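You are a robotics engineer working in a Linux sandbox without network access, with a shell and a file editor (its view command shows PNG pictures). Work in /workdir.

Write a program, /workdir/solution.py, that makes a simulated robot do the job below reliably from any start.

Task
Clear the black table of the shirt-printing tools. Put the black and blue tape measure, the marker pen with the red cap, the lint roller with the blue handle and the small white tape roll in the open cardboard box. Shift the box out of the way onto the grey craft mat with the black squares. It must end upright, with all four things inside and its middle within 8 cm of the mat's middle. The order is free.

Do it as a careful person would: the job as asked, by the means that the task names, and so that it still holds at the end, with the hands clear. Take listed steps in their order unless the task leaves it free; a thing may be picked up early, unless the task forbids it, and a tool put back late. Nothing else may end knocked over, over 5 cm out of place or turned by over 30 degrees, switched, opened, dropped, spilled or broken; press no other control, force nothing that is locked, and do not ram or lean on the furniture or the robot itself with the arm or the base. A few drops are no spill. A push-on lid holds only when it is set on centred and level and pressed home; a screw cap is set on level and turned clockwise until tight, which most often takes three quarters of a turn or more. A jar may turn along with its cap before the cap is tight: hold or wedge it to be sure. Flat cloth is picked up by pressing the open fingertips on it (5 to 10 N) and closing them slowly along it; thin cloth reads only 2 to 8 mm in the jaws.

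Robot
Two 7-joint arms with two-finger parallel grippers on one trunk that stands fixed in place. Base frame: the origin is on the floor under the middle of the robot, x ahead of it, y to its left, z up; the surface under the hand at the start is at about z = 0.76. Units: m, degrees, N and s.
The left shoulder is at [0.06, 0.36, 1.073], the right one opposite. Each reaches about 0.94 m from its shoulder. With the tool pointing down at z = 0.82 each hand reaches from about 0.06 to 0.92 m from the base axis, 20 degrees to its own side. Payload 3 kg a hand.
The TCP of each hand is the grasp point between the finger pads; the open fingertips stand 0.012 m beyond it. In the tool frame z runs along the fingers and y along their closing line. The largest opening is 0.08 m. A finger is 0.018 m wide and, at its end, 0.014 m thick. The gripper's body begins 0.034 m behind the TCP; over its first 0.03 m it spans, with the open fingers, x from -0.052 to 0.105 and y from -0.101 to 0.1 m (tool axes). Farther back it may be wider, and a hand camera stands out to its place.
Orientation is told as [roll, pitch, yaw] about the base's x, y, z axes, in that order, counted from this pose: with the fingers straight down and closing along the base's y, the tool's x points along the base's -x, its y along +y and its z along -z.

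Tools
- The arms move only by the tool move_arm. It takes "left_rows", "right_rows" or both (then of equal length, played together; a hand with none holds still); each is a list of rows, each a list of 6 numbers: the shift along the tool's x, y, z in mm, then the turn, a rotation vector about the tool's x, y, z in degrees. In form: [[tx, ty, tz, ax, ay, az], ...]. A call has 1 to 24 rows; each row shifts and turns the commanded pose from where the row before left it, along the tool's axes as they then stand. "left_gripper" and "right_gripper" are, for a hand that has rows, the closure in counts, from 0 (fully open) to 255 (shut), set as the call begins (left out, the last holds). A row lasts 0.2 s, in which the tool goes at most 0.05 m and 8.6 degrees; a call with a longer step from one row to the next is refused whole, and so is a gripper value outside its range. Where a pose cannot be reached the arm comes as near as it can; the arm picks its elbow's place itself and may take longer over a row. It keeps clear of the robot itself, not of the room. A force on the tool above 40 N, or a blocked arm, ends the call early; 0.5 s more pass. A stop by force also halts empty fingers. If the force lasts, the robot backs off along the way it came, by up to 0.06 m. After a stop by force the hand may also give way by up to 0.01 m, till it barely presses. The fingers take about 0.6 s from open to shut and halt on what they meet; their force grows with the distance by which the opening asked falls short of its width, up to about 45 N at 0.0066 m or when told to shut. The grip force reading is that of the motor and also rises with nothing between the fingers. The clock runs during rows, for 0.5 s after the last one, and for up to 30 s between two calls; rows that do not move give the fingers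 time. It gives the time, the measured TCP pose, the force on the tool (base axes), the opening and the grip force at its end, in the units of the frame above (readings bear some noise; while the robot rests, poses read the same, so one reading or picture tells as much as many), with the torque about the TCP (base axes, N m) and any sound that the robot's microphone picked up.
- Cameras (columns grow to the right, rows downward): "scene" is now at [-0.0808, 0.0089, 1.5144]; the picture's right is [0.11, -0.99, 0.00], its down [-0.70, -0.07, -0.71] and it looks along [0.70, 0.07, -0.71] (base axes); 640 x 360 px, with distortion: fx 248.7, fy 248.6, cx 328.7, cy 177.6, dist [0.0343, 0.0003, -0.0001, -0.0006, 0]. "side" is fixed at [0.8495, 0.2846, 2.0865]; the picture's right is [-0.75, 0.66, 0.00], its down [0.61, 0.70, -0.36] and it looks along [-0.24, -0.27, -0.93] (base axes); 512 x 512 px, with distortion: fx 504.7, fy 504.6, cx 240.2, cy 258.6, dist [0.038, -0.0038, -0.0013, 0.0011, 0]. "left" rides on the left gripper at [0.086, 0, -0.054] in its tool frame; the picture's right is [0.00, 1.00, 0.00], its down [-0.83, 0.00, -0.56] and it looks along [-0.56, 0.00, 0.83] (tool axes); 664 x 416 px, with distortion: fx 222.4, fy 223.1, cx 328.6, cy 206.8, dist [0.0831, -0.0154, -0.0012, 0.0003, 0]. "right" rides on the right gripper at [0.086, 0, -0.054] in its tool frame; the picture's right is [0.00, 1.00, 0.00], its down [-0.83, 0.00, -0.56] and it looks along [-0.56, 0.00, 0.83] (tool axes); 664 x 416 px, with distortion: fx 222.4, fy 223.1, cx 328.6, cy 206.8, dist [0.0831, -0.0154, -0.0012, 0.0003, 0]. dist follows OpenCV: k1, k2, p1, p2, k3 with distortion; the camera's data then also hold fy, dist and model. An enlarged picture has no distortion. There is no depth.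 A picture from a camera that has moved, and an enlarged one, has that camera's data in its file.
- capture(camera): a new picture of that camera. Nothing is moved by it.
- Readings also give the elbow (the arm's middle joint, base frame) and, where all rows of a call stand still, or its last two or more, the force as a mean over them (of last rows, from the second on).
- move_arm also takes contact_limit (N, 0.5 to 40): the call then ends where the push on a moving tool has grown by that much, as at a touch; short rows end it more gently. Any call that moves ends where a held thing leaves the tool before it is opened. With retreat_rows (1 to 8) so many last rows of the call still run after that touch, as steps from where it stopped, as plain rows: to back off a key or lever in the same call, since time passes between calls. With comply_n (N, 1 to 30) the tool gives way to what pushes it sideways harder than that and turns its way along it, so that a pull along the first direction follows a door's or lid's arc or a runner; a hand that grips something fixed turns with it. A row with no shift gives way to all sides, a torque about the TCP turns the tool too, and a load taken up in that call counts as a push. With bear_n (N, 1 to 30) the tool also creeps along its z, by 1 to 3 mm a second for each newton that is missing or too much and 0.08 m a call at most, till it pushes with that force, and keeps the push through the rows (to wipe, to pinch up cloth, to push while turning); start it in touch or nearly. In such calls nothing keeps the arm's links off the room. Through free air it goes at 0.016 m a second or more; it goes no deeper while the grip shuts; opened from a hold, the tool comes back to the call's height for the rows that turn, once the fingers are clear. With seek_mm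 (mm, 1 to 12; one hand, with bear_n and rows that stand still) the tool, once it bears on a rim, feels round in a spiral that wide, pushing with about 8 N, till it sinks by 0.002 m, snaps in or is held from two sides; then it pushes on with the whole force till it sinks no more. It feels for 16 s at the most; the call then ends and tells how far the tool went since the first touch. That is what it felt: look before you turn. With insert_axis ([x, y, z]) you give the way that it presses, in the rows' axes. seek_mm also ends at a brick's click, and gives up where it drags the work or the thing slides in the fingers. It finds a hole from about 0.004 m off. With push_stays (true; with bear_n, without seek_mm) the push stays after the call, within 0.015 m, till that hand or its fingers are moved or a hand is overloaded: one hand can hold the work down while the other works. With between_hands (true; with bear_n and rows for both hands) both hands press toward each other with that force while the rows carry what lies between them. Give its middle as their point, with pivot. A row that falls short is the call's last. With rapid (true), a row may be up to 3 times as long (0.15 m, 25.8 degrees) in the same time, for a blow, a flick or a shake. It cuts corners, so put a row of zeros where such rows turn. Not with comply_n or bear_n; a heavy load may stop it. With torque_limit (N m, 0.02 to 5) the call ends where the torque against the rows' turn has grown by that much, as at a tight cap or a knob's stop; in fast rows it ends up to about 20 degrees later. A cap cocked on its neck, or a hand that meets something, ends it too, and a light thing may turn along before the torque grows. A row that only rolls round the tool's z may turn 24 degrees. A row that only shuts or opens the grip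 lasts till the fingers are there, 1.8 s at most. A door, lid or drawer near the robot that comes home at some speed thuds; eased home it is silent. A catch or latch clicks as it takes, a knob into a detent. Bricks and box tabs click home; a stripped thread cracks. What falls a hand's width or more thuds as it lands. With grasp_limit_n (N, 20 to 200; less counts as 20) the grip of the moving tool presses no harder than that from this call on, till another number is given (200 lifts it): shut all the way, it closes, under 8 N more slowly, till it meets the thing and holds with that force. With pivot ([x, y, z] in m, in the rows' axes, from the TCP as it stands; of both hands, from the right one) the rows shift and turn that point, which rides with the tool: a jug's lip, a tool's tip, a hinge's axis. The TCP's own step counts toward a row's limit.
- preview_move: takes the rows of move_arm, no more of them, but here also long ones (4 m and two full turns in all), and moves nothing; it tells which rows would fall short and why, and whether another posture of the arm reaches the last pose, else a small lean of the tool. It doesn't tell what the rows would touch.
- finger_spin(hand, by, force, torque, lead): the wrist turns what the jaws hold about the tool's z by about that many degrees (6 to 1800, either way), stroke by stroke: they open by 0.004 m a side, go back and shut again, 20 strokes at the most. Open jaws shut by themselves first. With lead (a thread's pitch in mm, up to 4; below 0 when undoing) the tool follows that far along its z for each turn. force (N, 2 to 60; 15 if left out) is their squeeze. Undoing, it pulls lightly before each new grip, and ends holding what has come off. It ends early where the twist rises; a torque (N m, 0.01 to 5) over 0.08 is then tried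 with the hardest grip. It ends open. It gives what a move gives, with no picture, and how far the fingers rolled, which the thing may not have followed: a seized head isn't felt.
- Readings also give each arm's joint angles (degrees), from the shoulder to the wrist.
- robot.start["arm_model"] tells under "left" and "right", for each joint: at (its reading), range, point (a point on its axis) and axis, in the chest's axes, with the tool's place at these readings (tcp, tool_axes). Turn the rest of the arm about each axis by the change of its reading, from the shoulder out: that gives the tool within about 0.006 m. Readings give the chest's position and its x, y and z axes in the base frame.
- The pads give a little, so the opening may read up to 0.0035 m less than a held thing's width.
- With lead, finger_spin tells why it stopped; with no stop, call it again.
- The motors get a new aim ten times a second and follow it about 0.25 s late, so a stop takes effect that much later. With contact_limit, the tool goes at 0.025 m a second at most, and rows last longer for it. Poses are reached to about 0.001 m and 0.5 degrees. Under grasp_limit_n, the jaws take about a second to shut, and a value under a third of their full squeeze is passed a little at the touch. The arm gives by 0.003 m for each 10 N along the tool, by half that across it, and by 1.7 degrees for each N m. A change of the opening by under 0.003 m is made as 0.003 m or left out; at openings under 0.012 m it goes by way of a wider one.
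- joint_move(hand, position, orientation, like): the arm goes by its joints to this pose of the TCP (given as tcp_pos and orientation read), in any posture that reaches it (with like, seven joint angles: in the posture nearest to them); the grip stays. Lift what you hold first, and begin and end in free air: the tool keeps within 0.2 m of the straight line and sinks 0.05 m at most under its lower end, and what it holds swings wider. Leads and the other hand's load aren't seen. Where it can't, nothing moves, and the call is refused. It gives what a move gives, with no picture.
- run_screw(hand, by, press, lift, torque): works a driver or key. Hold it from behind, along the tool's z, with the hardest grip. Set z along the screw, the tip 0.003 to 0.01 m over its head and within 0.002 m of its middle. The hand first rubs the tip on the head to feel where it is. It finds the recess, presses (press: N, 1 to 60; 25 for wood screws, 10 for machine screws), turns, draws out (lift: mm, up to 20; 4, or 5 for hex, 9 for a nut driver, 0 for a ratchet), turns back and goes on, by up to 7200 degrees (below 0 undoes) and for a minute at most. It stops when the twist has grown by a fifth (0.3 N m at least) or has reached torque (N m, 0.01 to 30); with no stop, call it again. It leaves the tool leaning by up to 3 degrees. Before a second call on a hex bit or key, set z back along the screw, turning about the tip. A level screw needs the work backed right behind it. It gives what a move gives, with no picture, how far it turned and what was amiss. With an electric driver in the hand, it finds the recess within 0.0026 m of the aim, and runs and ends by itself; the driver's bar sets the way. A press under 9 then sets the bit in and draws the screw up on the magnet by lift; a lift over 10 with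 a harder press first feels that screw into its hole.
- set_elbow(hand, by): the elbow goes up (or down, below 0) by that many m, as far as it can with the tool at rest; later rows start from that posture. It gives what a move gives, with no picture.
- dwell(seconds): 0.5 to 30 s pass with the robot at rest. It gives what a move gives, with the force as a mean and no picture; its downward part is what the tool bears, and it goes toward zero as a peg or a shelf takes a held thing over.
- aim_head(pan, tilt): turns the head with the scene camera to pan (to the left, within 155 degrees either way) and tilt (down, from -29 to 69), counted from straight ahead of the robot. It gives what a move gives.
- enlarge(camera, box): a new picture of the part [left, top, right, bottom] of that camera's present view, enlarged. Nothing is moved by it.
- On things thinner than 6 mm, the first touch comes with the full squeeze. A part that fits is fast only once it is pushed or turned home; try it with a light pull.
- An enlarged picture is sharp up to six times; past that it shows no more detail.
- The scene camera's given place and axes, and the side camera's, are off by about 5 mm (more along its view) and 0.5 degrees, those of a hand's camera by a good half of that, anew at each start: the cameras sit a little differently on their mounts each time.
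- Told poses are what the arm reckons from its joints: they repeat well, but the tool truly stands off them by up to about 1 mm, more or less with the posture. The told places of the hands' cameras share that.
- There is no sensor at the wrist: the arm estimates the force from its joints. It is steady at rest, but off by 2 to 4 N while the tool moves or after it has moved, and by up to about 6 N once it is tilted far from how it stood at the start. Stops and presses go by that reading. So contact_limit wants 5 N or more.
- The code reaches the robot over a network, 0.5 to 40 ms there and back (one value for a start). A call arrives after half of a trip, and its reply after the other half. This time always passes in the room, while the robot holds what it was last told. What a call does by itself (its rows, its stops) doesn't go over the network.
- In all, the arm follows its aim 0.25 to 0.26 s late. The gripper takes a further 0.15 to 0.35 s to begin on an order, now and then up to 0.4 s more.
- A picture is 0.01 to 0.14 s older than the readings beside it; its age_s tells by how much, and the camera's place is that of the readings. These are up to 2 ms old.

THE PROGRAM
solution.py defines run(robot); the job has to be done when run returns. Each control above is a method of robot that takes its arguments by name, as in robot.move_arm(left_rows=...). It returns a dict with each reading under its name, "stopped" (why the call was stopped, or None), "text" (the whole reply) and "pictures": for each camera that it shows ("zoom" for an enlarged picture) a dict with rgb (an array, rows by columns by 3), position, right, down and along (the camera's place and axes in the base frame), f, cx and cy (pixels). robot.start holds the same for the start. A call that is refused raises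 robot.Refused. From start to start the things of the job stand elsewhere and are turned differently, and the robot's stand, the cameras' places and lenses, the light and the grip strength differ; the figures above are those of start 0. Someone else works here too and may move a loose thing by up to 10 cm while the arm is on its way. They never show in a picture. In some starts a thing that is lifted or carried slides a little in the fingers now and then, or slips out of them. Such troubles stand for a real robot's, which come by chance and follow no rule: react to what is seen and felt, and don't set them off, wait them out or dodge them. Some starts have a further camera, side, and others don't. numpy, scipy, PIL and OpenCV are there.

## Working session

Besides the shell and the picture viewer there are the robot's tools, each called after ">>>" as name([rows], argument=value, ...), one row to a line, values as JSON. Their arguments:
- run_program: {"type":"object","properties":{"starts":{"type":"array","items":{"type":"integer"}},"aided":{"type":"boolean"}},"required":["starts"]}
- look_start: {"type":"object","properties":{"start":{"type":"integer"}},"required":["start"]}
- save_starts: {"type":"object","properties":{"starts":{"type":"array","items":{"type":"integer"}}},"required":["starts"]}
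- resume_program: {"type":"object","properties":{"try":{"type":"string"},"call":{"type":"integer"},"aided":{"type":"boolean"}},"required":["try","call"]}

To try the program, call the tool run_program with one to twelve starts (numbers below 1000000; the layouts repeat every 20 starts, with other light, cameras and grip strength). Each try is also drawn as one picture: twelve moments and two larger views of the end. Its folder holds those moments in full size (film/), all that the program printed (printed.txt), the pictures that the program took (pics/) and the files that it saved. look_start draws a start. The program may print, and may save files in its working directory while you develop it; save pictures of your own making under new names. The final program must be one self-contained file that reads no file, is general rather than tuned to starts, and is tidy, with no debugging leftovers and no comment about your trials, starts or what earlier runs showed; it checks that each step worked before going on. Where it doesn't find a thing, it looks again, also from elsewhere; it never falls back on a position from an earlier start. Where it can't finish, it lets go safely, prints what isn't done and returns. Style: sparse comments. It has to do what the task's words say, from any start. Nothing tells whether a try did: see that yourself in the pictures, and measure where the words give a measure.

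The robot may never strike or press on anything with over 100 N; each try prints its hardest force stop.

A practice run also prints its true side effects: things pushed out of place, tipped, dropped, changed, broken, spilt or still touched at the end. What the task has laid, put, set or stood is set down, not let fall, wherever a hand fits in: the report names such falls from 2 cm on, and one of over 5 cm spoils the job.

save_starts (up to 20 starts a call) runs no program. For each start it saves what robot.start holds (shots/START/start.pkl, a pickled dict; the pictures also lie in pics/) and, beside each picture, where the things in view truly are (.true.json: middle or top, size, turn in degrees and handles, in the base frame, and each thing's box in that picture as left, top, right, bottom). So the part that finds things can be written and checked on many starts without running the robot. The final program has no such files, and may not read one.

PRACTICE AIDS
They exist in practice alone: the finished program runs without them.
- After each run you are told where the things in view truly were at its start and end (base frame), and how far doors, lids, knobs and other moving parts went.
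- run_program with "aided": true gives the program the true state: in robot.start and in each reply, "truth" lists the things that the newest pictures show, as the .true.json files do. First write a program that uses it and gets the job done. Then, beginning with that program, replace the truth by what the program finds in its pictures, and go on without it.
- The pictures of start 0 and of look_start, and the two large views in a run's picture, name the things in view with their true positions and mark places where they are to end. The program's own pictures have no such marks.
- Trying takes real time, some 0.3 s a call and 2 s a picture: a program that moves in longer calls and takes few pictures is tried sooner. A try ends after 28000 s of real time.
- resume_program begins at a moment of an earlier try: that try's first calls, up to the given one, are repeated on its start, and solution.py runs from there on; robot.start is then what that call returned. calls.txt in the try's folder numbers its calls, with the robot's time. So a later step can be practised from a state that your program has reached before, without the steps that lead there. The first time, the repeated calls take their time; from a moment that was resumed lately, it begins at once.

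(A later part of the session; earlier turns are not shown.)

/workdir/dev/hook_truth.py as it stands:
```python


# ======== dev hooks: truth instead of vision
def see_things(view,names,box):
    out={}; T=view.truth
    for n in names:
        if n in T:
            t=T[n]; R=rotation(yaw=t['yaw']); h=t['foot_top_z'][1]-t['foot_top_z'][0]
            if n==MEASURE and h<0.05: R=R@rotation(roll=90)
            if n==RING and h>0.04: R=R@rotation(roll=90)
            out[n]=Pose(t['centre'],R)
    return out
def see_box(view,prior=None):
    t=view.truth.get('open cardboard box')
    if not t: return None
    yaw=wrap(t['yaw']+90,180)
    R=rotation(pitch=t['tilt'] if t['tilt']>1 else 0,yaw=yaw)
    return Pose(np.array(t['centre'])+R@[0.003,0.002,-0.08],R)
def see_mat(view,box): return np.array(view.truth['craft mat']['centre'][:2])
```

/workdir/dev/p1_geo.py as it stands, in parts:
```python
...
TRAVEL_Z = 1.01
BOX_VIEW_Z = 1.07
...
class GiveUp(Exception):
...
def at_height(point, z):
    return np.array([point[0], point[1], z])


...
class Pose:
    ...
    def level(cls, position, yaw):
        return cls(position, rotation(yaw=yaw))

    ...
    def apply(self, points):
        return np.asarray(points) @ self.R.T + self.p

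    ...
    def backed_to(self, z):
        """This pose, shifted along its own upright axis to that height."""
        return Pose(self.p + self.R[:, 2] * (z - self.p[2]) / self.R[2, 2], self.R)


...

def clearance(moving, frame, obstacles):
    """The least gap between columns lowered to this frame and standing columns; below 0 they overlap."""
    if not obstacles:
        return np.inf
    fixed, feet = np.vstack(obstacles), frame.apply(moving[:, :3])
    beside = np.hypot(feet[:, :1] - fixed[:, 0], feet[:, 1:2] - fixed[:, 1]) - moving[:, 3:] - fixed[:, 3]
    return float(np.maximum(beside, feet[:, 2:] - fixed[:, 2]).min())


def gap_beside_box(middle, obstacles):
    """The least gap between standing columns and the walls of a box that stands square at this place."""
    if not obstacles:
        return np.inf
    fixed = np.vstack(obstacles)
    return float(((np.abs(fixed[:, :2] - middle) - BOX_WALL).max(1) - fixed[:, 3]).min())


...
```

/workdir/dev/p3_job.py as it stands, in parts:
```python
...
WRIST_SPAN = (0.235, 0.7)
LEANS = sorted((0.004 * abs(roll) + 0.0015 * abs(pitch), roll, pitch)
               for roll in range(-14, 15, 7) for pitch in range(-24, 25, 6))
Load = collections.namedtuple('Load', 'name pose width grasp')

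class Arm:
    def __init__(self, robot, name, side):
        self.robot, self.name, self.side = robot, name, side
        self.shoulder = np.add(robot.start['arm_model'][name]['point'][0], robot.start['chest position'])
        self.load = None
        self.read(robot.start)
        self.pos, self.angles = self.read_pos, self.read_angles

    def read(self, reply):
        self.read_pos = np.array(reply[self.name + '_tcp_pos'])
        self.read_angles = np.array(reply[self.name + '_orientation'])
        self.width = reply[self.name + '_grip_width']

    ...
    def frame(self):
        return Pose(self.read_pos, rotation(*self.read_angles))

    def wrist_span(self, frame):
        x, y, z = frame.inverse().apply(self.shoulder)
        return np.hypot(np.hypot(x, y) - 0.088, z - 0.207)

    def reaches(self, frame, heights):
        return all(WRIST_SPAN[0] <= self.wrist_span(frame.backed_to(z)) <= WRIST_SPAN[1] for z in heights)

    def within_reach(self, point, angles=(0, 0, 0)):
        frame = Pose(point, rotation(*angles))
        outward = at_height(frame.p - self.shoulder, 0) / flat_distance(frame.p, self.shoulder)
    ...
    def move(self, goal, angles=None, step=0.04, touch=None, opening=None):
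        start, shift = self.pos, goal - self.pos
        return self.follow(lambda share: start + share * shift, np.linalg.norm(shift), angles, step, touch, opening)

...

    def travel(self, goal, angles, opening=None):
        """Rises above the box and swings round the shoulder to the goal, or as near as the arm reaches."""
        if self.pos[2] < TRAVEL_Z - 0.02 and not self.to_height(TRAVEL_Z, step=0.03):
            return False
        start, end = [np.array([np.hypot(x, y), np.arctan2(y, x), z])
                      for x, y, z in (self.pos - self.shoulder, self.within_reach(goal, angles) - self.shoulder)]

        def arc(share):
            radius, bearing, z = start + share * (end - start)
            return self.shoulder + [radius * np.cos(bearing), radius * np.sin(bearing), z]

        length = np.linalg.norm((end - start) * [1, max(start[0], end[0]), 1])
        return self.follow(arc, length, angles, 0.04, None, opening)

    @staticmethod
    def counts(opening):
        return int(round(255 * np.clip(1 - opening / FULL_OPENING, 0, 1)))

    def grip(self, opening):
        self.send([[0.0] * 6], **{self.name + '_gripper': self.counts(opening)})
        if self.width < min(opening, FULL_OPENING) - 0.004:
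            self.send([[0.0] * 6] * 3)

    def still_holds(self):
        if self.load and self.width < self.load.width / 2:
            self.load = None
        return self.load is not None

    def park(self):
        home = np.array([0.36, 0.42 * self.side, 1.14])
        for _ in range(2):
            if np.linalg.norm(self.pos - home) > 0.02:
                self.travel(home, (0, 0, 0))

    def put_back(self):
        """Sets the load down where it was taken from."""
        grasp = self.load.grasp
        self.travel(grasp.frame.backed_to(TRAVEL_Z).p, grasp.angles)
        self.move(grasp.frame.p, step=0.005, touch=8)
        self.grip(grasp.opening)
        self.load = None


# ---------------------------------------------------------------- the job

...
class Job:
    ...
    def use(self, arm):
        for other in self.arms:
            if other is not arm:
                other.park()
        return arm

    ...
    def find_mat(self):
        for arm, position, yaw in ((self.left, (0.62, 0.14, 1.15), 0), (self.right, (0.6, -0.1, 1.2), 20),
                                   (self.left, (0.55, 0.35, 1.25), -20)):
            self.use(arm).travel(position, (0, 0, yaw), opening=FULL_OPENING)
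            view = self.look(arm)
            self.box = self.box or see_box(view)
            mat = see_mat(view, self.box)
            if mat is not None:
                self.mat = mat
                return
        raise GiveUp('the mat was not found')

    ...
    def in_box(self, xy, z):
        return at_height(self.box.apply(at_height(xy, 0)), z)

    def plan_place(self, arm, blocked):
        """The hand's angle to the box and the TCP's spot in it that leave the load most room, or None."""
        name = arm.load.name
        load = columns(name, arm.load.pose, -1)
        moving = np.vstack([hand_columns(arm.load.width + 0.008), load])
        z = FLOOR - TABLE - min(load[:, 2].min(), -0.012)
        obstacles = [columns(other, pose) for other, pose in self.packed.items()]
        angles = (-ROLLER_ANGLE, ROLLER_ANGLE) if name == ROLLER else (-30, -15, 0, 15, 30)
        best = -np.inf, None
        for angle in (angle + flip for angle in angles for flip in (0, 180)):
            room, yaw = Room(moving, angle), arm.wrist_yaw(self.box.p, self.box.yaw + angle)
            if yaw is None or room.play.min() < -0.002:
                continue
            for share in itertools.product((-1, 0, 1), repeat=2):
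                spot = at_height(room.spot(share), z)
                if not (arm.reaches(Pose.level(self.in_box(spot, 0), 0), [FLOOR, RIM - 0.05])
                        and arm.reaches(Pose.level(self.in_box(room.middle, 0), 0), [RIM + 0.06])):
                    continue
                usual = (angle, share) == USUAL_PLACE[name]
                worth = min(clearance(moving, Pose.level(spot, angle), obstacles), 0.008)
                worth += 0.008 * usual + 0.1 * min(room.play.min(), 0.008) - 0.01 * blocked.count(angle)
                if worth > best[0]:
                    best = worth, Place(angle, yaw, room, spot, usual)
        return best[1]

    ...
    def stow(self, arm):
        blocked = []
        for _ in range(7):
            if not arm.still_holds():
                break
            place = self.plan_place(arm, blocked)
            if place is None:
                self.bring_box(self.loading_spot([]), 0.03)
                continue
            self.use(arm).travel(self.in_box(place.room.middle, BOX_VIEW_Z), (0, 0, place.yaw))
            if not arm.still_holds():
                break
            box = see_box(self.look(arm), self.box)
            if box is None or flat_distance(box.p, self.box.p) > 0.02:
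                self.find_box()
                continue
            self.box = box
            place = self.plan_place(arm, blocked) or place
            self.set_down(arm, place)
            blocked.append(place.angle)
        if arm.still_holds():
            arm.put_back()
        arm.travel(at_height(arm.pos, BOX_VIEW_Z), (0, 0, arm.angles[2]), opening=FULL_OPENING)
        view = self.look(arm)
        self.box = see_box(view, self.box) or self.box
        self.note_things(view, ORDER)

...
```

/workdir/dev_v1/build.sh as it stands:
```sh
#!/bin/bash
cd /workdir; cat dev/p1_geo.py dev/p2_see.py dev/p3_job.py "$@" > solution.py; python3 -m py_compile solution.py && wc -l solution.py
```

```bash
cd /workdir; cut -c1-200 runs/010_start2/moves.txt | sed -e 's/F=\[[^]]*\]//' | sed -n 1,90p
```

```text
2.8 park<use right 11 {} [ 0.36   -0.4203  1.1399] [0.1, -0.1, 0.0] w=0.08  q=[2, -48, -10, 149, -8, 78, -4]  
4.3 find_mat<<module> left 5 {'left_gripper': 0} [0.6205 0.1398 1.1496] [0.1, 0.1, 0.0] w=0.08  q=[11, 8, 11, 98, -2, 75, 23]  
   look #0 find_mat<<module>
9.6 look_over<find_box left 24 {'left_gripper': 0} [0.4286 0.0142 1.0983] [0.1, 13.4, -172.8] w=0.08  q=[25, -14, 20, 131, -7, 53, -124]  
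10.3 look_over<find_box left 1 {'left_gripper': 0} [0.42   0.0108 1.0964] [-0.1, 14.0, -179.9] w=0.08  q=[26, -15, 20, 133, -7, 51, -130]  
   look #1 look_over<find_box
15.6 look_over<survey left 24 {'left_gripper': 0} [0.4238 0.2524 1.0854] [0.2, 24.4, -7.1] w=0.08  q=[-3, -15, 17, 130, 6, 89, 4]  
16.3 look_over<survey left 1 {'left_gripper': 0} [0.4204 0.2602 1.0845] [0.1, 24.9, 0.0] w=0.08  q=[-4, -16, 16, 131, 8, 89, 8]  
   look #2 look_over<survey
17.9 park<use left 5 {} [0.3605 0.4215 1.1397] [-0.2, -0.4, 0.0] w=0.08  q=[-13, -47, 1, 150, 1, 77, -13]  
19.7 look_over<survey right 6 {'right_gripper': 0} [ 0.4207 -0.2399  1.0846] [0.0, 25.1, 0.1] w=0.08  q=[12, -14, 3, 130, 7, 89, 13]  
   look #3 look_over<survey
21.5 park<use right 6 {} [ 0.36   -0.42    1.1395] [0.1, 0.1, 0.3] w=0.08  q=[2, -48, -10, 149, -8, 78, -4]  
25.6 take_box<bring_box left 14 {'left_gripper': 32} [0.3948 0.0112 1.009 ] [-0.1, 0.0, -90.0] w=0.07  q=[23, -7, 23, 136, 4, 51, -46]  
27.2 take_box<bring_box left 2 {'left_gripper': 32} [0.3949 0.0119 0.9481] [-0.1, 0.0, -90.0] w=0.07  q=[22, 0, 24, 139, 0, 41, -44]  
   look #4 take_box<bring_box
31.5 take_box<bring_box left 15 {'contact_limit': 8} [0.3952 0.0111 0.8921] [0.0, 0.1, -90.0] w=0.07  q=[23, 7, 23, 140, -5, 33, -40]  
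33.0 grip<take_box left 1 {'left_gripper': 255} [0.3949 0.0109 0.8925] [-0.4, 0.1, -90.0] w=0.0153  q=[23, 7, 23, 140, -5, 33, -40]  
34.3 carry_box<bring_box left 4 {} [0.3945 0.0111 0.9284] [-0.1, 0.2, -90.0] w=0.0153  q=[22, 2, 24, 140, -2, 38, -43]  
35.6 carry_box<bring_box left 4 {} [0.4559 0.0258 0.9285] [-0.1, 0.2, -90.0] w=0.0153  q=[20, 8, 21, 133, -4, 40, -47]  
37.0 carry_box<bring_box left 4 {} [0.5196 0.0409 0.928 ] [-0.1, 0.1, -90.1] w=0.0153  q=[17, 14, 18, 124, -6, 43, -51]  
39.9 carry_box<bring_box left 12 {'contact_limit': 8} [0.5197 0.0414 0.8935] [0.0, 0.2, -90.0] w=0.0152  q=[18, 18, 17, 125, -8, 39, -50]  
41.1 grip<bring_box left 1 {'left_gripper': 32} [0.52   0.0411 0.8943] [0.1, 0.2, -90.0] w=0.0701  q=[18, 18, 17, 125, -8, 39, -49]  
42.5 look_over<find_box left 4 {} [0.5195 0.0408 1.0102] [0.0, 0.1, -90.0] w=0.0701  q=[16, 6, 19, 121, -3, 54, -53]  
45.5 look_over<find_box left 13 {'left_gripper': 0} [0.548  0.0407 1.0966] [-0.2, 14.0, 179.8] w=0.08  q=[14, -1, 21, 119, -10, 51, -140]  
   look #5 look_over<find_box
51.0 park<use left 24 {} [0.373  0.4129 1.139 ] [-0.1, 0.3, -7.0] w=0.08  q=[-22, -45, 10, 148, 7, 77, -24]  
51.7 park<use left 1 {} [0.3606 0.4202 1.1399] [0.0, 0.0, 0.1] w=0.08  q=[-24, -48, 10, 149, 8, 78, -19]  
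57.0 pick<load_next right 24 {'right_gripper': 0} [0.3357 0.2277 1.0157] [-0.3, 0.2, 28.9] w=0.08  q=[42, 22, 26, 99, -11, 62, 43]  
57.8 pick<load_next right 1 {'right_gripper': 0} [0.3069 0.2556 1.0101] [0.0, 0.2, 30.0] w=0.08  q=[46, 25, 26, 96, -12, 62, 46]  
   look #6 sight_grasp<pick
58.7 pick<load_next right 3 {'right_gripper': 0} [0.2928 0.2835 1.0105] [0.1, 0.1, 30.0] w=0.08  q=[49, 29, 26, 90, -14, 64, 48]  ['right hand out of reach, approached as far as the
60.3 pick<load_next right 5 {'right_gripper': 0} [0.2684 0.2449 1.0102] [0.0, -0.1, 0.0] w=0.08  q=[51, 20, 23, 102, -9, 59, 77]  
   look #7 sight_grasp<pick
61.5 pick<load_next right 3 {'right_gripper': 0} [0.2683 0.3243 1.0104] [-0.2, -0.1, 0.2] w=0.08  q=[57, 35, 22, 79, -13, 68, 80]  
63.9 pick<load_next right 6 {} [0.268  0.3259 0.8467] [0.0, -0.1, 0.2] w=0.08  q=[40, 56, 45, 83, -43, 59, 94]  
   look #8 sight_grasp<pick
64.7 pick<load_next right 1 {'right_gripper': 0} [0.2683 0.3255 0.8465] [-0.1, -0.1, 0.2] w=0.08  q=[40, 56, 45, 83, -43, 59, 95]  
68.2 pick<load_next right 15 {'contact_limit': 10} [0.2684 0.3253 0.7748] [-0.1, -0.1, 0.2] w=0.08  q=[43, 63, 40, 80, -45, 54, 95]  
70.0 grip<pick right 1 {'right_gripper': 255} [0.2684 0.3253 0.775 ] [-0.1, -0.1, 0.2] w=0.0491  q=[43, 62, 40, 80, -46, 54, 95]  
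72.5 pick<load_next right 10 {} [0.2677 0.3249 1.0101] [-0.1, -0.1, 0.2] w=0.0491  q=[36, 46, 54, 78, -37, 74, 91]  
73.2 stow<load_next right 13 {} [0.2677 0.325  1.0097] [-0.1, -0.1, 0.2] w=0.0491  q=[36, 46, 54, 78, -37, 74, 91]  ['right hand out of reach, approached as far as the arm can: row 1
   look #9 stow<load_next
76.8 lower_into_box<set_down right 12 {} [0.2826 0.3131 1.0084] [0.1, -0.1, -1.3] w=0.0491  q=[114, 51, -64, 80, 46, 77, 50]  ['right hand out of reach, approached as far as the arm
77.5 set_down<stow right 1 {} [0.2825 0.3131 1.0083] [0.1, 0.0, -1.3] w=0.0491  q=[114, 51, -64, 80, 46, 77, 50]  
78.2 stow<load_next right 21 {} [0.2825 0.3131 1.0083] [0.1, 0.0, -1.3] w=0.0491  q=[114, 51, -64, 80, 46, 77, 50]  ['right hand out of reach, approached as far as the arm can: row 
   look #10 stow<load_next
79.8 lower_into_box<set_down right 21 {} [0.3056 0.2934 1.0072] [-0.3, -0.1, 9.6] w=0.0491  q=[120, 69, -87, 81, 68, 90, 29]  ['right hand out of reach, approached as far as the ar
80.5 set_down<stow right 1 {} [0.3057 0.2935 1.0075] [-0.2, -0.1, 9.6] w=0.0491  q=[120, 69, -87, 81, 68, 90, 29]  
81.2 stow<load_next right 11 {} [0.3057 0.2934 1.0076] [-0.2, -0.1, 9.6] w=0.0491  q=[120, 69, -87, 81, 68, 90, 29]  ['right hand out of reach, approached as far as the arm can: ro
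   look #11 stow<load_next
81.9 lower_into_box<set_down right 11 {} [0.3057 0.2935 1.0075] [-0.2, -0.1, 9.6] w=0.0491  q=[120, 69, -87, 81, 68, 90, 29]  ['right hand out of reach, approached as far as the ar
82.7 set_down<stow right 1 {} [0.3057 0.2934 1.0076] [-0.2, -0.1, 9.6] w=0.0491  q=[120, 69, -87, 81, 68, 90, 29]  
83.4 stow<load_next right 21 {} [0.3058 0.2934 1.0076] [-0.2, -0.1, 9.6] w=0.0491  q=[120, 69, -87, 81, 68, 90, 29]  ['right hand out of reach, approached as far as the arm can: ro
   look #12 stow<load_next
84.1 lower_into_box<set_down right 21 {} [0.3057 0.2935 1.0076] [-0.2, -0.1, 9.6] w=0.0491  q=[120, 69, -87, 81, 68, 90, 29]  ['right hand out of reach, approached as far as the ar
84.8 set_down<stow right 1 {} [0.3057 0.2934 1.0075] [-0.2, -0.1, 9.6] w=0.0491  q=[120, 69, -87, 81, 68, 90, 29]  
85.5 stow<load_next right 11 {} [0.3057 0.2935 1.0076] [-0.2, -0.1, 9.6] w=0.0491  q=[120, 69, -87, 81, 68, 90, 29]  ['right hand out of reach, approached as far as the arm can: ro
   look #13 stow<load_next
86.3 lower_into_box<set_down right 11 {} [0.3057 0.2934 1.0075] [-0.2, -0.1, 9.6] w=0.0491  q=[120, 69, -87, 81, 68, 90, 29]  ['right hand out of reach, approached as far as the ar
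87.0 set_down<stow right 1 {} [0.3057 0.2935 1.0076] [-0.2, -0.1, 9.6] w=0.0491  q=[120, 69, -87, 81, 68, 90, 29]  
87.7 stow<load_next right 23 {} [0.3057 0.2935 1.0076] [-0.2, -0.1, 9.6] w=0.0491  q=[120, 69, -87, 81, 68, 90, 29]  ['right hand out of reach, approached as far as the arm can: ro
   look #14 stow<load_next
88.4 lower_into_box<set_down right 23 {} [0.3057 0.2934 1.0076] [-0.2, -0.1, 9.6] w=0.0491  q=[120, 69, -87, 81, 68, 90, 29]  ['right hand out of reach, approached as far as the ar
89.1 set_down<stow right 1 {} [0.3058 0.2934 1.0076] [-0.2, -0.1, 9.6] w=0.0491  q=[120, 69, -87, 81, 68, 90, 29]  
89.8 stow<load_next right 11 {} [0.3057 0.2934 1.0076] [-0.2, -0.1, 9.6] w=0.0491  q=[120, 69, -87, 81, 68, 90, 29]  ['right hand out of reach, approached as far as the arm can: ro
   look #15 stow<load_next
90.6 lower_into_box<set_down right 11 {} [0.3057 0.2934 1.0076] [-0.2, -0.1, 9.6] w=0.0491  q=[120, 69, -87, 81, 68, 90, 29]  ['right hand out of reach, approached as far as the ar
91.3 set_down<stow right 1 {} [0.3057 0.2934 1.0076] [-0.2, -0.1, 9.6] w=0.0491  q=[120, 69, -87, 81, 68, 90, 29]  
92.2 put_back<stow right 2 {} [0.2677 0.325  1.0079] [0.2, -0.1, 0.0] w=0.0491  q=[120, 69, -86, 76, 69, 91, 44]  
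97.8 put_back<stow right 24 {'contact_limit': 8} [0.2682 0.3255 0.9533] [0.2, -0.1, 0.0] w=0.0491  q=[54, 39, 25, 83, -18, 62, 83]  ['right hand out of reach, approached as far as 
98.9 grip<put_back right 1 {'right_gripper': 0} [0.2682 0.3255 0.9533] [0.2, -0.1, 0.0] w=0.08  q=[54, 39, 25, 83, -18, 62, 83]  
99.8 stow<load_next right 2 {} [0.2685 0.3256 1.0101] [0.3, -0.1, 0.0] w=0.08  q=[54, 36, 26, 80, -16, 68, 82]  
100.5 stow<load_next right 2 {'right_gripper': 0} [0.2684 0.3254 1.0098] [0.2, -0.1, 0.0] w=0.08  q=[54, 36, 26, 80, -16, 68, 82]  ['right hand out of reach, approached as far as th
   look #16 stow<load_next
101.7 pick<load_next right 3 {'right_gripper': 0} [0.268  0.2437 1.0095] [0.0, 0.1, 0.0] w=0.08  q=[46, 21, 28, 102, -11, 59, 78]  
   look #17 sight_grasp<pick
102.8 pick<load_next right 3 {'right_gripper': 0} [0.2675 0.3246 1.0091] [-0.3, 0.2, 0.0] w=0.08  q=[54, 36, 26, 79, -16, 69, 81]  
103.9 pick<load_next right 6 {} [0.2676 0.3248 0.9526] [-0.2, 0.2, 0.1] w=0.08  q=[54, 39, 25, 83, -17, 62, 82]  ['right hand out of reach, approached as far as the arm can: row 3 (r
104.9 pick<load_next right 2 {} [0.2676 0.3247 1.0094] [-0.1, 0.2, 0.0] w=0.08  q=[54, 36, 25, 80, -15, 68, 81]  
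105.6 pick<load_next right 8 {'right_gripper': 0} [0.272  0.3223 1.0098] [-0.1, 0.2, 3.6] w=0.08  q=[54, 36, 26, 80, -16, 68, 77]  ['right hand out of reach, approached as far as the
   look #18 sight_grasp<pick
107.7 pick<load_next right 8 {'right_gripper': 0} [0.2685 0.3249 1.0092] [0.2, -0.2, 60.1] w=0.08  q=[48, 38, 34, 80, -22, 69, 24]  
109.9 pick<load_next right 6 {} [0.2684 0.3247 0.8455] [0.1, -0.2, 60.1] w=0.08  q=[40, 56, 44, 83, -42, 58, 34]  
   look #19 sight_grasp<pick
110.7 pick<load_next right 1 {'right_gripper': 0} [0.2684 0.3247 0.8456] [0.2, -0.2, 60.2] w=0.08  q=[40, 56, 44, 83, -42, 58, 34]  
114.2 pick<load_next right 15 {'contact_limit': 10} [0.2688 0.3253 0.7748] [0.1, -0.2, 60.2] w=0.08  q=[43, 62, 40, 81, -45, 53, 35]  
115.8 grip<pick right 1 {'right_gripper': 255} [0.2689 0.3253 0.7749] [0.2, -0.2, 60.2] w=0.0483  q=[43, 62, 40, 81, -45, 53, 35]  
118.3 pick<load_next right 10 {} [0.2677 0.3247 1.0094] [-0.1, 0.0, 60.2] w=0.0481  q=[38, 44, 51, 78, -35, 73, 30]  
119.0 stow<load_next right 13 {} [0.271  0.3242 1.0091] [-0.1, 0.0, 59.7] w=0.0481  q=[38, 44, 51, 78, -35, 73, 30]  ['right hand out of reach, approached as far as the arm can: row 
```

```bash
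cd /workdir; ls runs dev; for s in 5 10 16; do echo == $s; grep -E "pick|lower_into" runs/010_start$s/moves.txt | grep -E "contact_limit|grip<" | sed -e 's/F=\[[^]]*\]//' | cut -c1-210; done
```

```text
dev:
base.py
build.sh
hook_log.py
hook_truth.py
mont.py
p1_geo.py
p2_see.py
p3_job.py

runs:
002_start2
003_start2
004_start1
005_start13
006_start0
007_start1
007_start2
007_start3
007_start4
007_start5
007_start6
008_start2
009_start3
010_start10
010_start16
010_start2
010_start5
== 5
58.3 pick<load_next left 15 {'contact_limit': 10} [0.3223 0.4659 0.7771] [0.1, -12.0, -120.0] w=0.08  q=[-22, 8, 2, 167, 29, 16, -168]  
60.2 grip<pick left 1 {'left_gripper': 255} [0.3226 0.4657 0.777 ] [0.0, -12.0, -120.1] w=0.0489  q=[-22, 8, 2, 167, 29, 16, -168]  
74.9 lower_into_box<set_down left 24 {'contact_limit': 8} [0.6843 0.0797 0.8702] [0.1, 0.1, -30.3] w=0.0489  q=[5, 40, 22, 94, -19, 50, 5]  
81.1 lower_into_box<set_down left 22 {'contact_limit': 8} [0.6926 0.104  0.7893] [0.1, 0.0, -29.9] w=0.0489  q=[4, 48, 20, 94, -22, 43, 5] stopped in row 22 (left hand): the force on the tool changed by as much
107.8 pick<load_next left 15 {'contact_limit': 10} [0.3646 0.3991 0.775 ] [0.1, 5.9, 1.0] w=0.0468  q=[-20, 11, 8, 166, -17, 10, 6]  
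109.4 grip<pick left 1 {'left_gripper': 255} [0.3646 0.399  0.7749] [0.1, 5.9, 1.0] w=0.0168  q=[-20, 11, 8, 166, -17, 10, 6]  
121.8 lower_into_box<set_down left 24 {'contact_limit': 8} [0.697  0.0805 0.8697] [0.2, 0.1, -0.2] w=0.0168  q=[1, 43, 27, 91, -24, 52, 37]  
127.7 lower_into_box<set_down left 22 {'contact_limit': 8} [0.7049 0.0631 0.7821] [0.2, 0.2, -0.2] w=0.0168  q=[6, 54, 23, 84, -26, 47, 38]  
152.6 pick<load_next left 15 {'contact_limit': 10} [0.3178 0.0887 0.7846] [0.0, 0.0, -90.0] w=0.08  q=[6, 17, 31, 156, -44, 12, -11]  
154.3 grip<pick left 1 {'left_gripper': 255} [0.3178 0.0888 0.7844] [0.0, 0.0, -90.0] w=0.0504  q=[6, 17, 30, 156, -44, 12, -11]  
164.4 lower_into_box<set_down left 17 {'contact_limit': 8} [0.6704 0.0787 0.8969] [0.0, 0.2, -58.3] w=0.0506  q=[-9, 41, 41, 97, -32, 55, -15]  
167.1 lower_into_box<set_down left 6 {'contact_limit': 8} [0.67   0.078  0.8689] [0.0, 0.3, -46.7] w=0.0506  q=[-6, 42, 37, 97, -31, 52, -4]  
173.1 lower_into_box<set_down left 20 {'contact_limit': 8} [0.67   0.1087 0.7917] [0.0, -0.4, -46.7] w=0.0506  q=[-7, 48, 33, 99, -36, 43, -3]  
189.8 pick<load_next left 14 {'contact_limit': 10} [ 0.4824 -0.039   0.8017] [0.0, 0.0, 34.9] w=0.0616  q=[10, 36, 32, 118, -34, 35, 101]  
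191.5 grip<pick left 1 {'left_gripper': 255} [ 0.4823 -0.039   0.8018] [0.0, 0.0, 34.9] w=0.0321  q=[10, 36, 32, 118, -34, 35, 101]  
207.2 lower_into_box<set_down left 24 {'contact_limit': 8} [0.6411 0.0793 0.8678] [0.0, 0.1, -180.0] w=0.032  q=[-26, 54, 61, 102, -55, 60, -123]  
211.7 lower_into_box<set_down left 15 {'contact_limit': 8} [0.6326 0.0626 0.8097] [0.0, 0.1, -180.0] w=0.032  q=[-21, 59, 56, 101, -60, 56, -119]  
== 10
60.4 pick<load_next left 15 {'contact_limit': 10} [0.4329 0.2657 0.7754] [0.0, -0.3, -30.1] w=0.0799  q=[2, 17, 8, 156, -17, 7, -3]  
61.9 grip<pick left 1 {'left_gripper': 255} [0.4329 0.2658 0.7755] [0.0, -0.3, -30.1] w=0.0  q=[2, 17, 8, 156, -17, 7, -3]  
63.4 grip<pick left 1 {'left_gripper': 0} [0.4329 0.2658 0.7755] [0.0, -0.3, -30.1] w=0.0801  q=[2, 17, 8, 156, -17, 7, -3]  
74.4 pick<load_next left 15 {'contact_limit': 10} [0.4839 0.2075 0.7751] [0.0, 0.0, -60.1] w=0.0801  q=[6, 22, 10, 144, -16, 14, -28]  
76.1 grip<pick left 1 {'left_gripper': 255} [0.484  0.2075 0.7751] [0.0, 0.0, -60.1] w=0.0493  q=[6, 22, 10, 145, -16, 14, -28]  
87.0 lower_into_box<set_down left 24 {'contact_limit': 8} [0.6855 0.0406 0.87  ] [0.2, 0.1, -30.3] w=0.0493  q=[12, 42, 18, 89, -16, 51, 6]  
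93.0 lower_into_box<set_down left 22 {'contact_limit': 8} [0.6933 0.0646 0.7831] [0.3, -0.1, -30.2] w=0.0493  q=[12, 50, 16, 89, -18, 43, 5]  
120.9 pick<load_next left 15 {'contact_limit': 10} [0.2959 0.5096 0.7746] [-0.2, 17.9, 80.8] w=0.0469  q=[-23, 10, -8, 164, 41, 23, 9]  
122.0 grip<pick left 1 {'left_gripper': 255} [0.296  0.5096 0.7746] [-0.1, 17.9, 80.8] w=0.0189  q=[-23, 10, -8, 164, 41, 23, 10]  
136.3 lower_into_box<set_down left 24 {'contact_limit': 8} [0.6975 0.0404 0.8688] [0.0, -0.3, 0.0] w=0.0187  q=[14, 43, 15, 86, -14, 52, 34]  
142.2 lower_into_box<set_down left 22 {'contact_limit': 8} [0.706  0.024  0.7838] [0.0, -0.1, 0.0] w=0.0187  q=[17, 55, 13, 79, -15, 48, 35]  
166.9 pick<load_next left 15 {'contact_limit': 10} [0.3186 0.0379 0.7842] [0.2, -0.1, -90.0] w=0.0796  q=[23, 19, 22, 151, -31, 13, -16]  
168.8 grip<pick left 1 {'left_gripper': 255} [0.3188 0.038  0.7842] [0.2, -0.1, -90.0] w=0.0506  q=[23, 19, 22, 151, -31, 13, -16]  
178.9 lower_into_box<set_down left 17 {'contact_limit': 8} [0.6714 0.0371 0.8984] [0.1, 0.0, -59.5] w=0.0506  q=[6, 39, 26, 92, -20, 54, -20]  
181.5 lower_into_box<set_down left 6 {'contact_limit': 8} [0.6718 0.0375 0.8694] [0.0, 0.1, -47.8] w=0.0506  q=[8, 41, 23, 92, -20, 51, -9]  
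187.4 lower_into_box<set_down left 20 {'contact_limit': 8} [0.6722 0.0677 0.7927] [0.0, 0.0, -47.8] w=0.0506  q=[8, 47, 20, 95, -22, 42, -9]  
209.1 pick<load_next right 15 {'contact_limit': 10} [ 0.3668 -0.3507  0.8044] [-0.2, -11.9, 108.1] w=0.062  q=[96, -14, -108, 169, -14, 13, -106]  
210.2 grip<pick right 1 {'right_gripper': 255} [ 0.3667 -0.3508  0.8043] [-0.2, -11.9, 108.1] w=0.0319  q=[96, -14, -108, 169, -14, 13, -106]  
223.2 lower_into_box<set_down right 24 {'contact_limit': 8} [0.6443 0.0406 0.8692] [0.2, 0.1, 180.0] w=0.0319  q=[64, 49, -38, 86, 34, 57, -164]  
227.9 lower_into_box<set_down right 15 {'contact_limit': 8} [0.636  0.0244 0.8173] [0.2, 0.1, 180.0] w=0.0319  q=[63, 52, -36, 90, 36, 50, -166] stopped in row 15 (right hand): the force on the tool changed by 
== 16
55.8 pick<load_next left 15 {'contact_limit': 10} [0.4241 0.2303 0.7772] [0.2, 0.2, -30.2] w=0.08  q=[1, 17, 13, 155, -26, 9, 8]  
57.6 grip<pick left 1 {'left_gripper': 255} [0.424  0.2308 0.7772] [0.2, 0.1, -30.2] w=0.0484  q=[1, 17, 13, 155, -26, 9, 8]  
68.9 lower_into_box<set_down left 24 {'contact_limit': 8} [0.6359 0.0375 0.8701] [0.2, 0.1, -30.3] w=0.0484  q=[4, 38, 29, 101, -24, 48, 13]  
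75.0 lower_into_box<set_down left 22 {'contact_limit': 8} [0.645  0.0615 0.7849] [0.4, -0.1, -30.2] w=0.0484  q=[4, 46, 25, 100, -28, 40, 14]  
101.2 pick<load_next left 14 {'contact_limit': 10} [0.3905 0.3925 0.7755] [0.2, 0.1, -72.1] w=0.0471  q=[-18, 13, 5, 164, -29, 3, -57]  
102.3 grip<pick left 1 {'left_gripper': 255} [0.3902 0.3925 0.7752] [0.2, 0.1, -72.1] w=0.017  q=[-18, 13, 5, 164, -29, 3, -57]  
116.1 lower_into_box<set_down left 24 {'contact_limit': 8} [0.6492 0.0382 0.8693] [0.4, -0.1, -1.1] w=0.017  q=[-3, 42, 38, 97, -32, 52, 46]  
122.0 lower_into_box<set_down left 22 {'contact_limit': 8} [0.6579 0.0215 0.7831] [0.3, -0.3, -1.1] w=0.017  q=[2, 54, 33, 91, -37, 47, 49]  
147.2 pick<load_next left 15 {'contact_limit': 10} [0.2697 0.039  0.7833] [0.1, 0.2, -90.1] w=0.0797  q=[-73, -21, 141, 153, 52, 16, -71]  
148.8 grip<pick left 1 {'left_gripper': 255} [0.2693 0.039  0.7834] [0.1, 0.2, -90.0] w=0.0508  q=[-73, -21, 141, 153, 52, 16, -71]  
159.6 lower_into_box<set_down left 17 {'contact_limit': 8} [0.6229 0.0345 0.8975] [0.3, 0.3, -59.8] w=0.0508  q=[-105, -43, 128, 102, 40, 56, -54]  
162.2 lower_into_box<set_down left 6 {'contact_limit': 8} [0.6227 0.0345 0.869 ] [0.3, 0.4, -48.0] w=0.0508  q=[-106, -47, 129, 102, 44, 54, -44]  
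168.1 lower_into_box<set_down left 20 {'contact_limit': 8} [0.6231 0.0654 0.7916] [0.2, 0.2, -47.5] w=0.0508  q=[-111, -52, 135, 103, 50, 47, -49]  
188.7 pick<load_next right 16 {'contact_limit': 10} [ 0.3068 -0.3692  0.8038] [0.0, 24.2, 43.0] w=0.062  q=[13, 0, -11, 169, -29, 33, -13]  
190.3 grip<pick right 1 {'right_gripper': 255} [ 0.3073 -0.3693  0.8041] [0.1, 24.1, 43.1] w=0.0319  q=[13, 0, -11, 169, -29, 33, -14]  
203.7 lower_into_box<set_down right 24 {'contact_limit': 8} [0.5941 0.0354 0.8665] [0.3, -0.1, 178.9] w=0.0319  q=[35, 35, 2, 100, -2, 45, -141]  
207.9 lower_into_box<set_down right 15 {'contact_limit': 8} [0.5853 0.0184 0.8217] [0.3, -0.1, 178.9] w=0.0319  q=[35, 37, 0, 104, -1, 39, -143] stopped in row 13 (right hand): the force on the tool changed by 
209.1 lower_into_box<set_down right 5 {'contact_limit': 8} [0.5852 0.0185 0.8217] [0.3, -0.1, 178.9] w=0.0319  q=[35, 37, 1, 104, -1, 39, -142] stopped in row 4 (right hand): the force on the tool changed by as
```

```bash
cd /workdir; python3 - <<'EOF'
import re
p='dev/p1_geo.py'; s=open(p).read()
old=s[s.index("def clearance("):s.index("def gap_beside_box(")]
new='''def gaps(moving, frame, obstacles):
    """The level and the upright gap between each column lowered to this frame and each standing one."""
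    fixed, feet = np.vstack(obstacles), frame.apply(moving[:, :3])
    beside = np.hypot(feet[:, :1] - fixed[:, 0], feet[:, 1:2] - fixed[:, 1]) - moving[:, 3:] - fixed[:, 3]
    return beside, feet[:, 2:] - fixed[:, 2]


def clearance(moving, frame, obstacles):
    """The least gap to the standing columns; below 0 they overlap."""
    return float(np.maximum(*gaps(moving, frame, obstacles)).min()) if obstacles else np.inf


def propped_height(moving, frame, obstacles):
    """How far above this frame the standing columns stop the lowered ones."""
    if not obstacles:
        return 0.0
    beside, above = gaps(moving, frame, obstacles)
    return float(np.max(-above[beside < 0], initial=0))


'''
s=s.replace(old,new); open(p,'w').write(s)

p='dev/p3_job.py'; s=open(p).read()
s=s.replace("for pitch in range(-24, 25, 6))","for pitch in range(-24, 37, 6))")
s=s.replace("""        self.load = None
        self.read(robot.start)
""","""        self.home = np.array([0.36, 0.42 * side, 1.14])
        self.load = None
        self.read(robot.start)
""")
s=s.replace('''    def reaches(self, frame, heights):
        return all(WRIST_SPAN[0] <= self.wrist_span(frame.backed_to(z)) <= WRIST_SPAN[1] for z in heights)
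''','''    def reaches(self, frame, heights):
        clear_of_other_arm = self.side * frame.p[1] > -0.15 or frame.p[0] > 0.55
        return clear_of_other_arm and all(
            WRIST_SPAN[0] <= self.wrist_span(frame.backed_to(z)) <= WRIST_SPAN[1] for z in heights)
''')
s=s.replace('''    def travel(self, goal, angles, opening=None):
        """Rises above''','''    def swing(self, goal, angles, opening):
        """Rises above''')
s=s.replace('''    @staticmethod
    def counts(''','''    def travel(self, goal, angles, opening=None):
        """As swing; an arm that falls short is brought into its usual posture and tries once more."""
        if self.swing(goal, angles, opening):
            return True
        if (self.load and not self.still_holds()) or self.pos[2] < TRAVEL_Z - 0.02:
            return False
        try:
            self.read(self.robot.joint_move(hand=self.name, position=self.home.tolist(), orientation=[0, 0, 0],
                                            like=USUAL_POSTURE))
        except self.robot.Refused:
            return False
        self.pos, self.angles = self.read_pos, self.read_angles
        return self.swing(goal, angles, opening)

    @staticmethod
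    def counts(''')
s=s.replace("Load = collections.namedtuple('Load'","USUAL_POSTURE = [0, -48, 0, 149, 0, 78, 0]\nLoad = collections.namedtuple('Load'")
old=s[s.index("    def park(self):"):s.index("# ---------------------------------------------------------------- the job")]
new='''    def park(self):
        if np.linalg.norm(self.pos - self.home) > 0.02:
            self.travel(self.home, (0, 0, 0))

    def put_back(self):
        """Sets the load down where it was taken from; it is held on to if it does not get down there."""
        grasp = self.load.grasp
        if self.travel(grasp.frame.backed_to(TRAVEL_Z).p, grasp.angles):
            self.move(grasp.frame.p, step=0.005, touch=8)
            if self.pos[2] < grasp.frame.p[2] + 0.02:
                self.grip(grasp.opening)
                self.load = None


'''
s=s.replace(old,new)
s=s.replace('''                worth = min(clearance(moving, Pose.level(spot, angle), obstacles), 0.008)
''','''                frame = Pose.level(spot, angle)
                worth = min(clearance(moving, frame, obstacles), 0.008) - propped_height(moving, frame, obstacles)
''')
s=s.replace('''            self.use(arm).travel(self.in_box(place.room.middle, BOX_VIEW_Z), (0, 0, place.yaw))
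            if not arm.still_holds():
                break
''','''            if not self.use(arm).travel(self.in_box(place.room.middle, BOX_VIEW_Z), (0, 0, place.yaw)):
                continue
''')
s=s.replace('''            arm.put_back()
        arm.travel(at_height(arm.pos, BOX_VIEW_Z)''','''            self.use(arm).put_back()
        if arm.still_holds():
            raise GiveUp('a thing could not be set down')
        arm.travel(at_height(arm.pos, BOX_VIEW_Z)''')
s=s.replace('''                self.use(arm)
                arm.put_back()
''','''                self.use(arm).put_back()
''')
open(p,'w').write(s)
EOF
bash dev/build.sh dev/hook_log.py dev/hook_truth.py
```

```text
811 solution.py
```

>>> run_program(starts=[22,1,6,8,9,11], aided=true)

```text
start 22: the program ran to its end; ended at 282 s after 158 calls; force stops 0; side effects: none; picture: runs/011_start22/film.png
truly, at the start (base frame, m): tape measure middle [0.308, -0.414, 0.793], turned 176.0 degrees; open cardboard box middle [0.487, 0.008, 0.84], turned -90.0 degrees; marker pen middle [0.305, 0.142, 0.769], turned 87.0 degrees; lint roller middle [0.267, -0.05, 0.786], turned -90.0 degrees; white tape roll middle [0.268, 0.325, 0.769], turned 62.0 degrees; craft mat middle [0.89, 0.04, 0.761], turned -90.0 degrees; wave transfer middle [0.565, 0.245, 0.76], its own corners [[0.52, 0.299, 0.76], [0.511, 0.199, 0.76], [0.61, 0.191, 0.76], [0.619, 0.29, 0.76]], 100% lying open; flower transfer middle [0.57, 0.37, 0.76], its own corners [[0.515, 0.414, 0.76], [0.526, 0.315, 0.76], [0.625, 0.325, 0.76], [0.615, 0.425, 0.76]], 100% lying open
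truly, at the end (base frame, m): tape measure middle [0.834, 0.029, 0.801], turned -179.0 degrees; open cardboard box middle [0.874, 0.042, 0.842], turned -90.0 degrees; marker pen middle [0.894, -0.031, 0.776], turned 180.0 degrees; lint roller middle [0.872, 0.083, 0.794], turned -46.0 degrees; white tape roll middle [0.93, 0.134, 0.777], turned 48.0 degrees; craft mat middle [0.89, 0.04, 0.761], turned -90.0 degrees; blank fabric patch middle [0.4, 0.47, 0.761], its own corners [[0.357, 0.512, 0.761], [0.363, 0.422, 0.761], [0.443, 0.428, 0.761], [0.437, 0.518, 0.761]], 100% lying open; flower transfer middle [0.57, 0.37, 0.76], its own corners [[0.515, 0.414, 0.76], [0.526, 0.315, 0.76], [0.625, 0.325, 0.76], [0.615, 0.425, 0.76]], 100% lying open
truly, parts that move: sticky roll turns from 0 (shut) to 360 (open) degrees: 0 at the start, -0.9 to 0 on the way, -0.9 at the end
91.5 lower_into_box<set_down white tape roll [0.6451 0.0658 0.7913] 0.0482 the force on the tool change 
227.7 lower_into_box<set_down tape measure [0.581  0.0252 0.822 ] 0.032 the force on the tool change 
229.1 lower_into_box<set_down tape measure [0.5813 0.0252 0.8218] 0.032 the force on the tool change

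start 1: the program ran to its end; ended at 304 s after 176 calls; force stops 0; side effects: none; picture: runs/011_start1/film.png
truly, at the start (base frame, m): tape measure middle [0.375, -0.245, 0.793], turned 14.0 degrees; open cardboard box middle [0.546, 0.159, 0.85], turned -88.0 degrees; marker pen middle [0.342, 0.496, 0.769], turned 148.0 degrees; lint roller middle [0.318, 0.1, 0.786], turned -90.0 degrees; white tape roll middle [0.445, 0.178, 0.769], turned 31.0 degrees; craft mat middle [0.94, 0.19, 0.761], turned -90.0 degrees
truly, at the end (base frame, m): tape measure middle [0.882, 0.177, 0.801], turned -1.0 degrees; open cardboard box middle [0.925, 0.192, 0.842], turned -90.0 degrees; marker pen middle [0.947, 0.119, 0.776], turned 180.0 degrees; lint roller middle [0.92, 0.229, 0.794], turned -47.0 degrees; white tape roll middle [0.984, 0.283, 0.777], turned 23.0 degrees; craft mat middle [0.94, 0.19, 0.761], turned -90.0 degrees; blank fabric patch middle [0.45, 0.62, 0.761], its own corners [[0.407, 0.662, 0.761], [0.413, 0.572, 0.761], [0.493, 0.578, 0.761], [0.487, 0.668, 0.761]], 100% lying open
truly, parts that move: sticky roll turns from 0 (shut) to 360 (open) degrees: 0 at the start, -1.5 to 0 on the way, -1.5 at the end
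201.8 pick<load_next tape measure [ 0.3646 -0.2472  0.9207] 0.0161 the held thing left the tool 
251.9 lower_into_box<set_down tape measure [0.6371 0.0233 0.8147] 0.0319 the force on the tool change 
291.1 carry_box<bring_box None [0.8281 0.1944 0.8951] 0.0154 the force on the tool change

start 6: the program ran to its end; ended at 342 s after 206 calls; force stops 0; side effects: none; picture: runs/011_start6/film.png
truly, at the start (base frame, m): tape measure middle [0.467, -0.299, 0.793], turned -134.0 degrees; open cardboard box middle [0.544, 0.112, 0.849], turned -89.0 degrees; marker pen middle [0.402, 0.115, 0.769], turned 30.0 degrees; lint roller middle [0.318, 0.05, 0.786], turned -90.0 degrees; white tape roll middle [0.384, 0.423, 0.769], turned -29.0 degrees; craft mat middle [0.94, 0.14, 0.761], turned -90.0 degrees
truly, at the end (base frame, m): tape measure middle [0.866, 0.132, 0.801], turned 0.0 degrees; open cardboard box middle [0.913, 0.146, 0.842], turned -90.0 degrees; marker pen middle [0.936, 0.069, 0.776], turned -180.0 degrees; lint roller middle [0.908, 0.184, 0.794], turned -46.0 degrees; white tape roll middle [0.968, 0.239, 0.777], turned -28.0 degrees; craft mat middle [0.94, 0.14, 0.761], turned -90.0 degrees; blank fabric patch middle [0.45, 0.57, 0.761], its own corners [[0.407, 0.612, 0.761], [0.413, 0.522, 0.761], [0.493, 0.528, 0.761], [0.487, 0.618, 0.761]], 100% lying open
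truly, parts that move: sticky roll turns from 0 (shut) to 360 (open) degrees: 0 at the start, -0.7 to 0 on the way, -0.7 at the end; heat press handle turns from 0 (shut) to 76 (open) degrees: -0 at the start, -0 to -0 on the way, -0 at the end
38.6 carry_box<bring_box None [0.569  0.0401 0.8973] 0.0142 the force on the tool change 
60.0 pick<load_next white tape roll [0.3843 0.423  0.883 ] 0.0029 the held thing left the tool 
75.1 pick<load_next white tape roll [0.3802 0.4469 0.8963] 0.0094 the held thing left the tool 
89.3 pick<load_next white tape roll [0.3749 0.4237 0.9064] 0.0 the held thing left the tool 
151.4 pick<load_next marker pen [0.4025 0.1099 0.9113] 0.0 the held thing left the tool 
269.4 lower_into_box<set_down tape measure [0.6332 0.0261 0.8123] 0.032 the force on the tool change 
306.1 carry_box<bring_box None [0.7033 0.0888 0.8966] 0.0153 the force on the tool change

start 8: the program ran to its end; ended at 264 s after 147 calls; force stops 0; side effects: none; picture: runs/011_start8/film.png
truly, at the start (base frame, m): tape measure middle [0.32, -0.139, 0.793], turned -53.0 degrees; open cardboard box middle [0.537, 0.158, 0.84], turned -90.0 degrees; marker pen middle [0.381, 0.28, 0.769], turned 100.0 degrees; lint roller middle [0.318, 0.1, 0.786], turned -90.0 degrees; white tape roll middle [0.353, 0.402, 0.769], turned 97.0 degrees; craft mat middle [0.94, 0.19, 0.761], turned -90.0 degrees
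truly, at the end (base frame, m): tape measure middle [0.878, 0.177, 0.801], turned 180.0 degrees; open cardboard box middle [0.923, 0.191, 0.842], turned -90.0 degrees; marker pen middle [0.947, 0.119, 0.776], turned 180.0 degrees; lint roller middle [0.919, 0.229, 0.794], turned -47.0 degrees; white tape roll middle [0.985, 0.283, 0.777], turned 73.0 degrees; craft mat middle [0.94, 0.19, 0.761], turned -90.0 degrees; blank fabric patch middle [0.45, 0.62, 0.761], its own corners [[0.407, 0.662, 0.761], [0.413, 0.572, 0.761], [0.493, 0.578, 0.761], [0.487, 0.668, 0.761]], 100% lying open
truly, parts that move: sticky roll turns from 0 (shut) to 360 (open) degrees: 0 at the start, -0.3 to 0 on the way, -0.3 at the end

start 9: the program ran to its end; ended at 282 s after 155 calls; force stops 0; side effects: none; picture: runs/011_start9/film.png
truly, at the start (base frame, m): tape measure middle [0.395, -0.151, 0.793], turned -177.0 degrees; open cardboard box middle [0.535, 0.16, 0.849], turned -91.0 degrees; marker pen middle [0.439, 0.281, 0.77], turned 19.0 degrees; lint roller middle [0.318, 0.1, 0.786], turned -90.0 degrees; white tape roll middle [0.345, 0.53, 0.769], turned -119.0 degrees; craft mat middle [0.94, 0.19, 0.761], turned -90.0 degrees
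truly, at the end (base frame, m): tape measure middle [0.876, 0.177, 0.801], turned 0.0 degrees; open cardboard box middle [0.924, 0.192, 0.842], turned -90.0 degrees; marker pen middle [0.945, 0.129, 0.776], turned -180.0 degrees; lint roller middle [0.919, 0.229, 0.794], turned -46.0 degrees; white tape roll middle [0.975, 0.288, 0.777], turned -127.0 degrees; craft mat middle [0.94, 0.19, 0.761], turned -90.0 degrees; blank fabric patch middle [0.45, 0.62, 0.761], its own corners [[0.407, 0.662, 0.761], [0.413, 0.572, 0.761], [0.493, 0.578, 0.761], [0.487, 0.668, 0.761]], 100% lying open
truly, parts that move: sticky roll turns from 0 (shut) to 360 (open) degrees: 0 at the start, -0.2 to 0 on the way, -0.2 at the end
41.5 carry_box<bring_box None [0.5698 0.0403 0.8992] 0.0139 the force on the tool change 
81.0 lower_into_box<set_down white tape roll [0.6924 0.0599 0.7847] 0.0494 the force on the tool change 
105.7 pick<load_next None [0.4582 0.2869 0.789 ] 0.0465 the force on the tool change 
230.2 lower_into_box<set_down tape measure [0.6321 0.0108 0.8128] 0.0319 the force on the tool change

start 11: the program ran to its end; ended at 244 s after 136 calls; force stops 0; side effects: none; picture: runs/011_start11/film.png
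truly, at the start (base frame, m): tape measure middle [0.333, -0.283, 0.793], turned 121.0 degrees; open cardboard box middle [0.485, 0.104, 0.849], turned -90.0 degrees; marker pen middle [0.344, 0.459, 0.769], turned 3.0 degrees; lint roller middle [0.268, 0.05, 0.786], turned -90.0 degrees; white tape roll middle [0.43, 0.243, 0.769], turned 122.0 degrees; craft mat middle [0.89, 0.14, 0.761], turned -90.0 degrees; flower transfer middle [0.57, 0.47, 0.76], its own corners [[0.515, 0.514, 0.76], [0.526, 0.415, 0.76], [0.625, 0.425, 0.76], [0.615, 0.525, 0.76]], 100% lying open; wave transfer middle [0.565, 0.345, 0.76], its own corners [[0.52, 0.399, 0.76], [0.511, 0.299, 0.76], [0.611, 0.291, 0.76], [0.619, 0.39, 0.76]], 100% lying open
truly, at the end (base frame, m): tape measure middle [0.927, 0.175, 0.801], turned -151.0 degrees; open cardboard box middle [0.886, 0.137, 0.842], turned -90.0 degrees; marker pen middle [0.904, 0.134, 0.777], turned -9.0 degrees; lint roller middle [0.878, 0.117, 0.795], turned -49.0 degrees; white tape roll middle [0.94, 0.23, 0.777], turned 126.0 degrees; craft mat middle [0.89, 0.14, 0.761], turned -90.0 degrees; blank fabric patch middle [0.4, 0.57, 0.761], its own corners [[0.357, 0.612, 0.761], [0.363, 0.522, 0.761], [0.443, 0.528, 0.761], [0.437, 0.618, 0.761]], 100% lying open; flower transfer middle [0.57, 0.47, 0.76], its own corners [[0.515, 0.514, 0.76], [0.526, 0.415, 0.76], [0.625, 0.425, 0.76], [0.615, 0.525, 0.76]], 100% lying open; wave transfer middle [0.565, 0.345, 0.76], its own corners [[0.52, 0.399, 0.76], [0.511, 0.299, 0.76], [0.611, 0.291, 0.76], [0.619, 0.39, 0.76]], 100% lying open
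truly, parts that move: sticky roll turns from 0 (shut) to 360 (open) degrees: 0 at the start, -0.8 to 1.1 on the way, 0.6 at the end
39.2 carry_box<bring_box None [0.52   0.0401 0.8979] 0.0139 the force on the tool change 
117.2 lower_into_box<set_down marker pen [0.6496 0.0382 0.9577] 0.0 the held thing left the tool 
151.8 lower_into_box<set_down lint roller [0.6212 0.0034 0.7965] 0.0506 the force on the tool change 
189.8 lower_into_box<set_down tape measure [0.6477 0.0637 0.8328] 0.032 the force on the tool change 
192.7 lower_into_box<set_down tape measure [0.6473 0.0625 0.8184] 0.032 the force on the tool change 
231.3 carry_box<bring_box None [0.7895 0.1388 0.9009] 0.014 the force on the tool change
```

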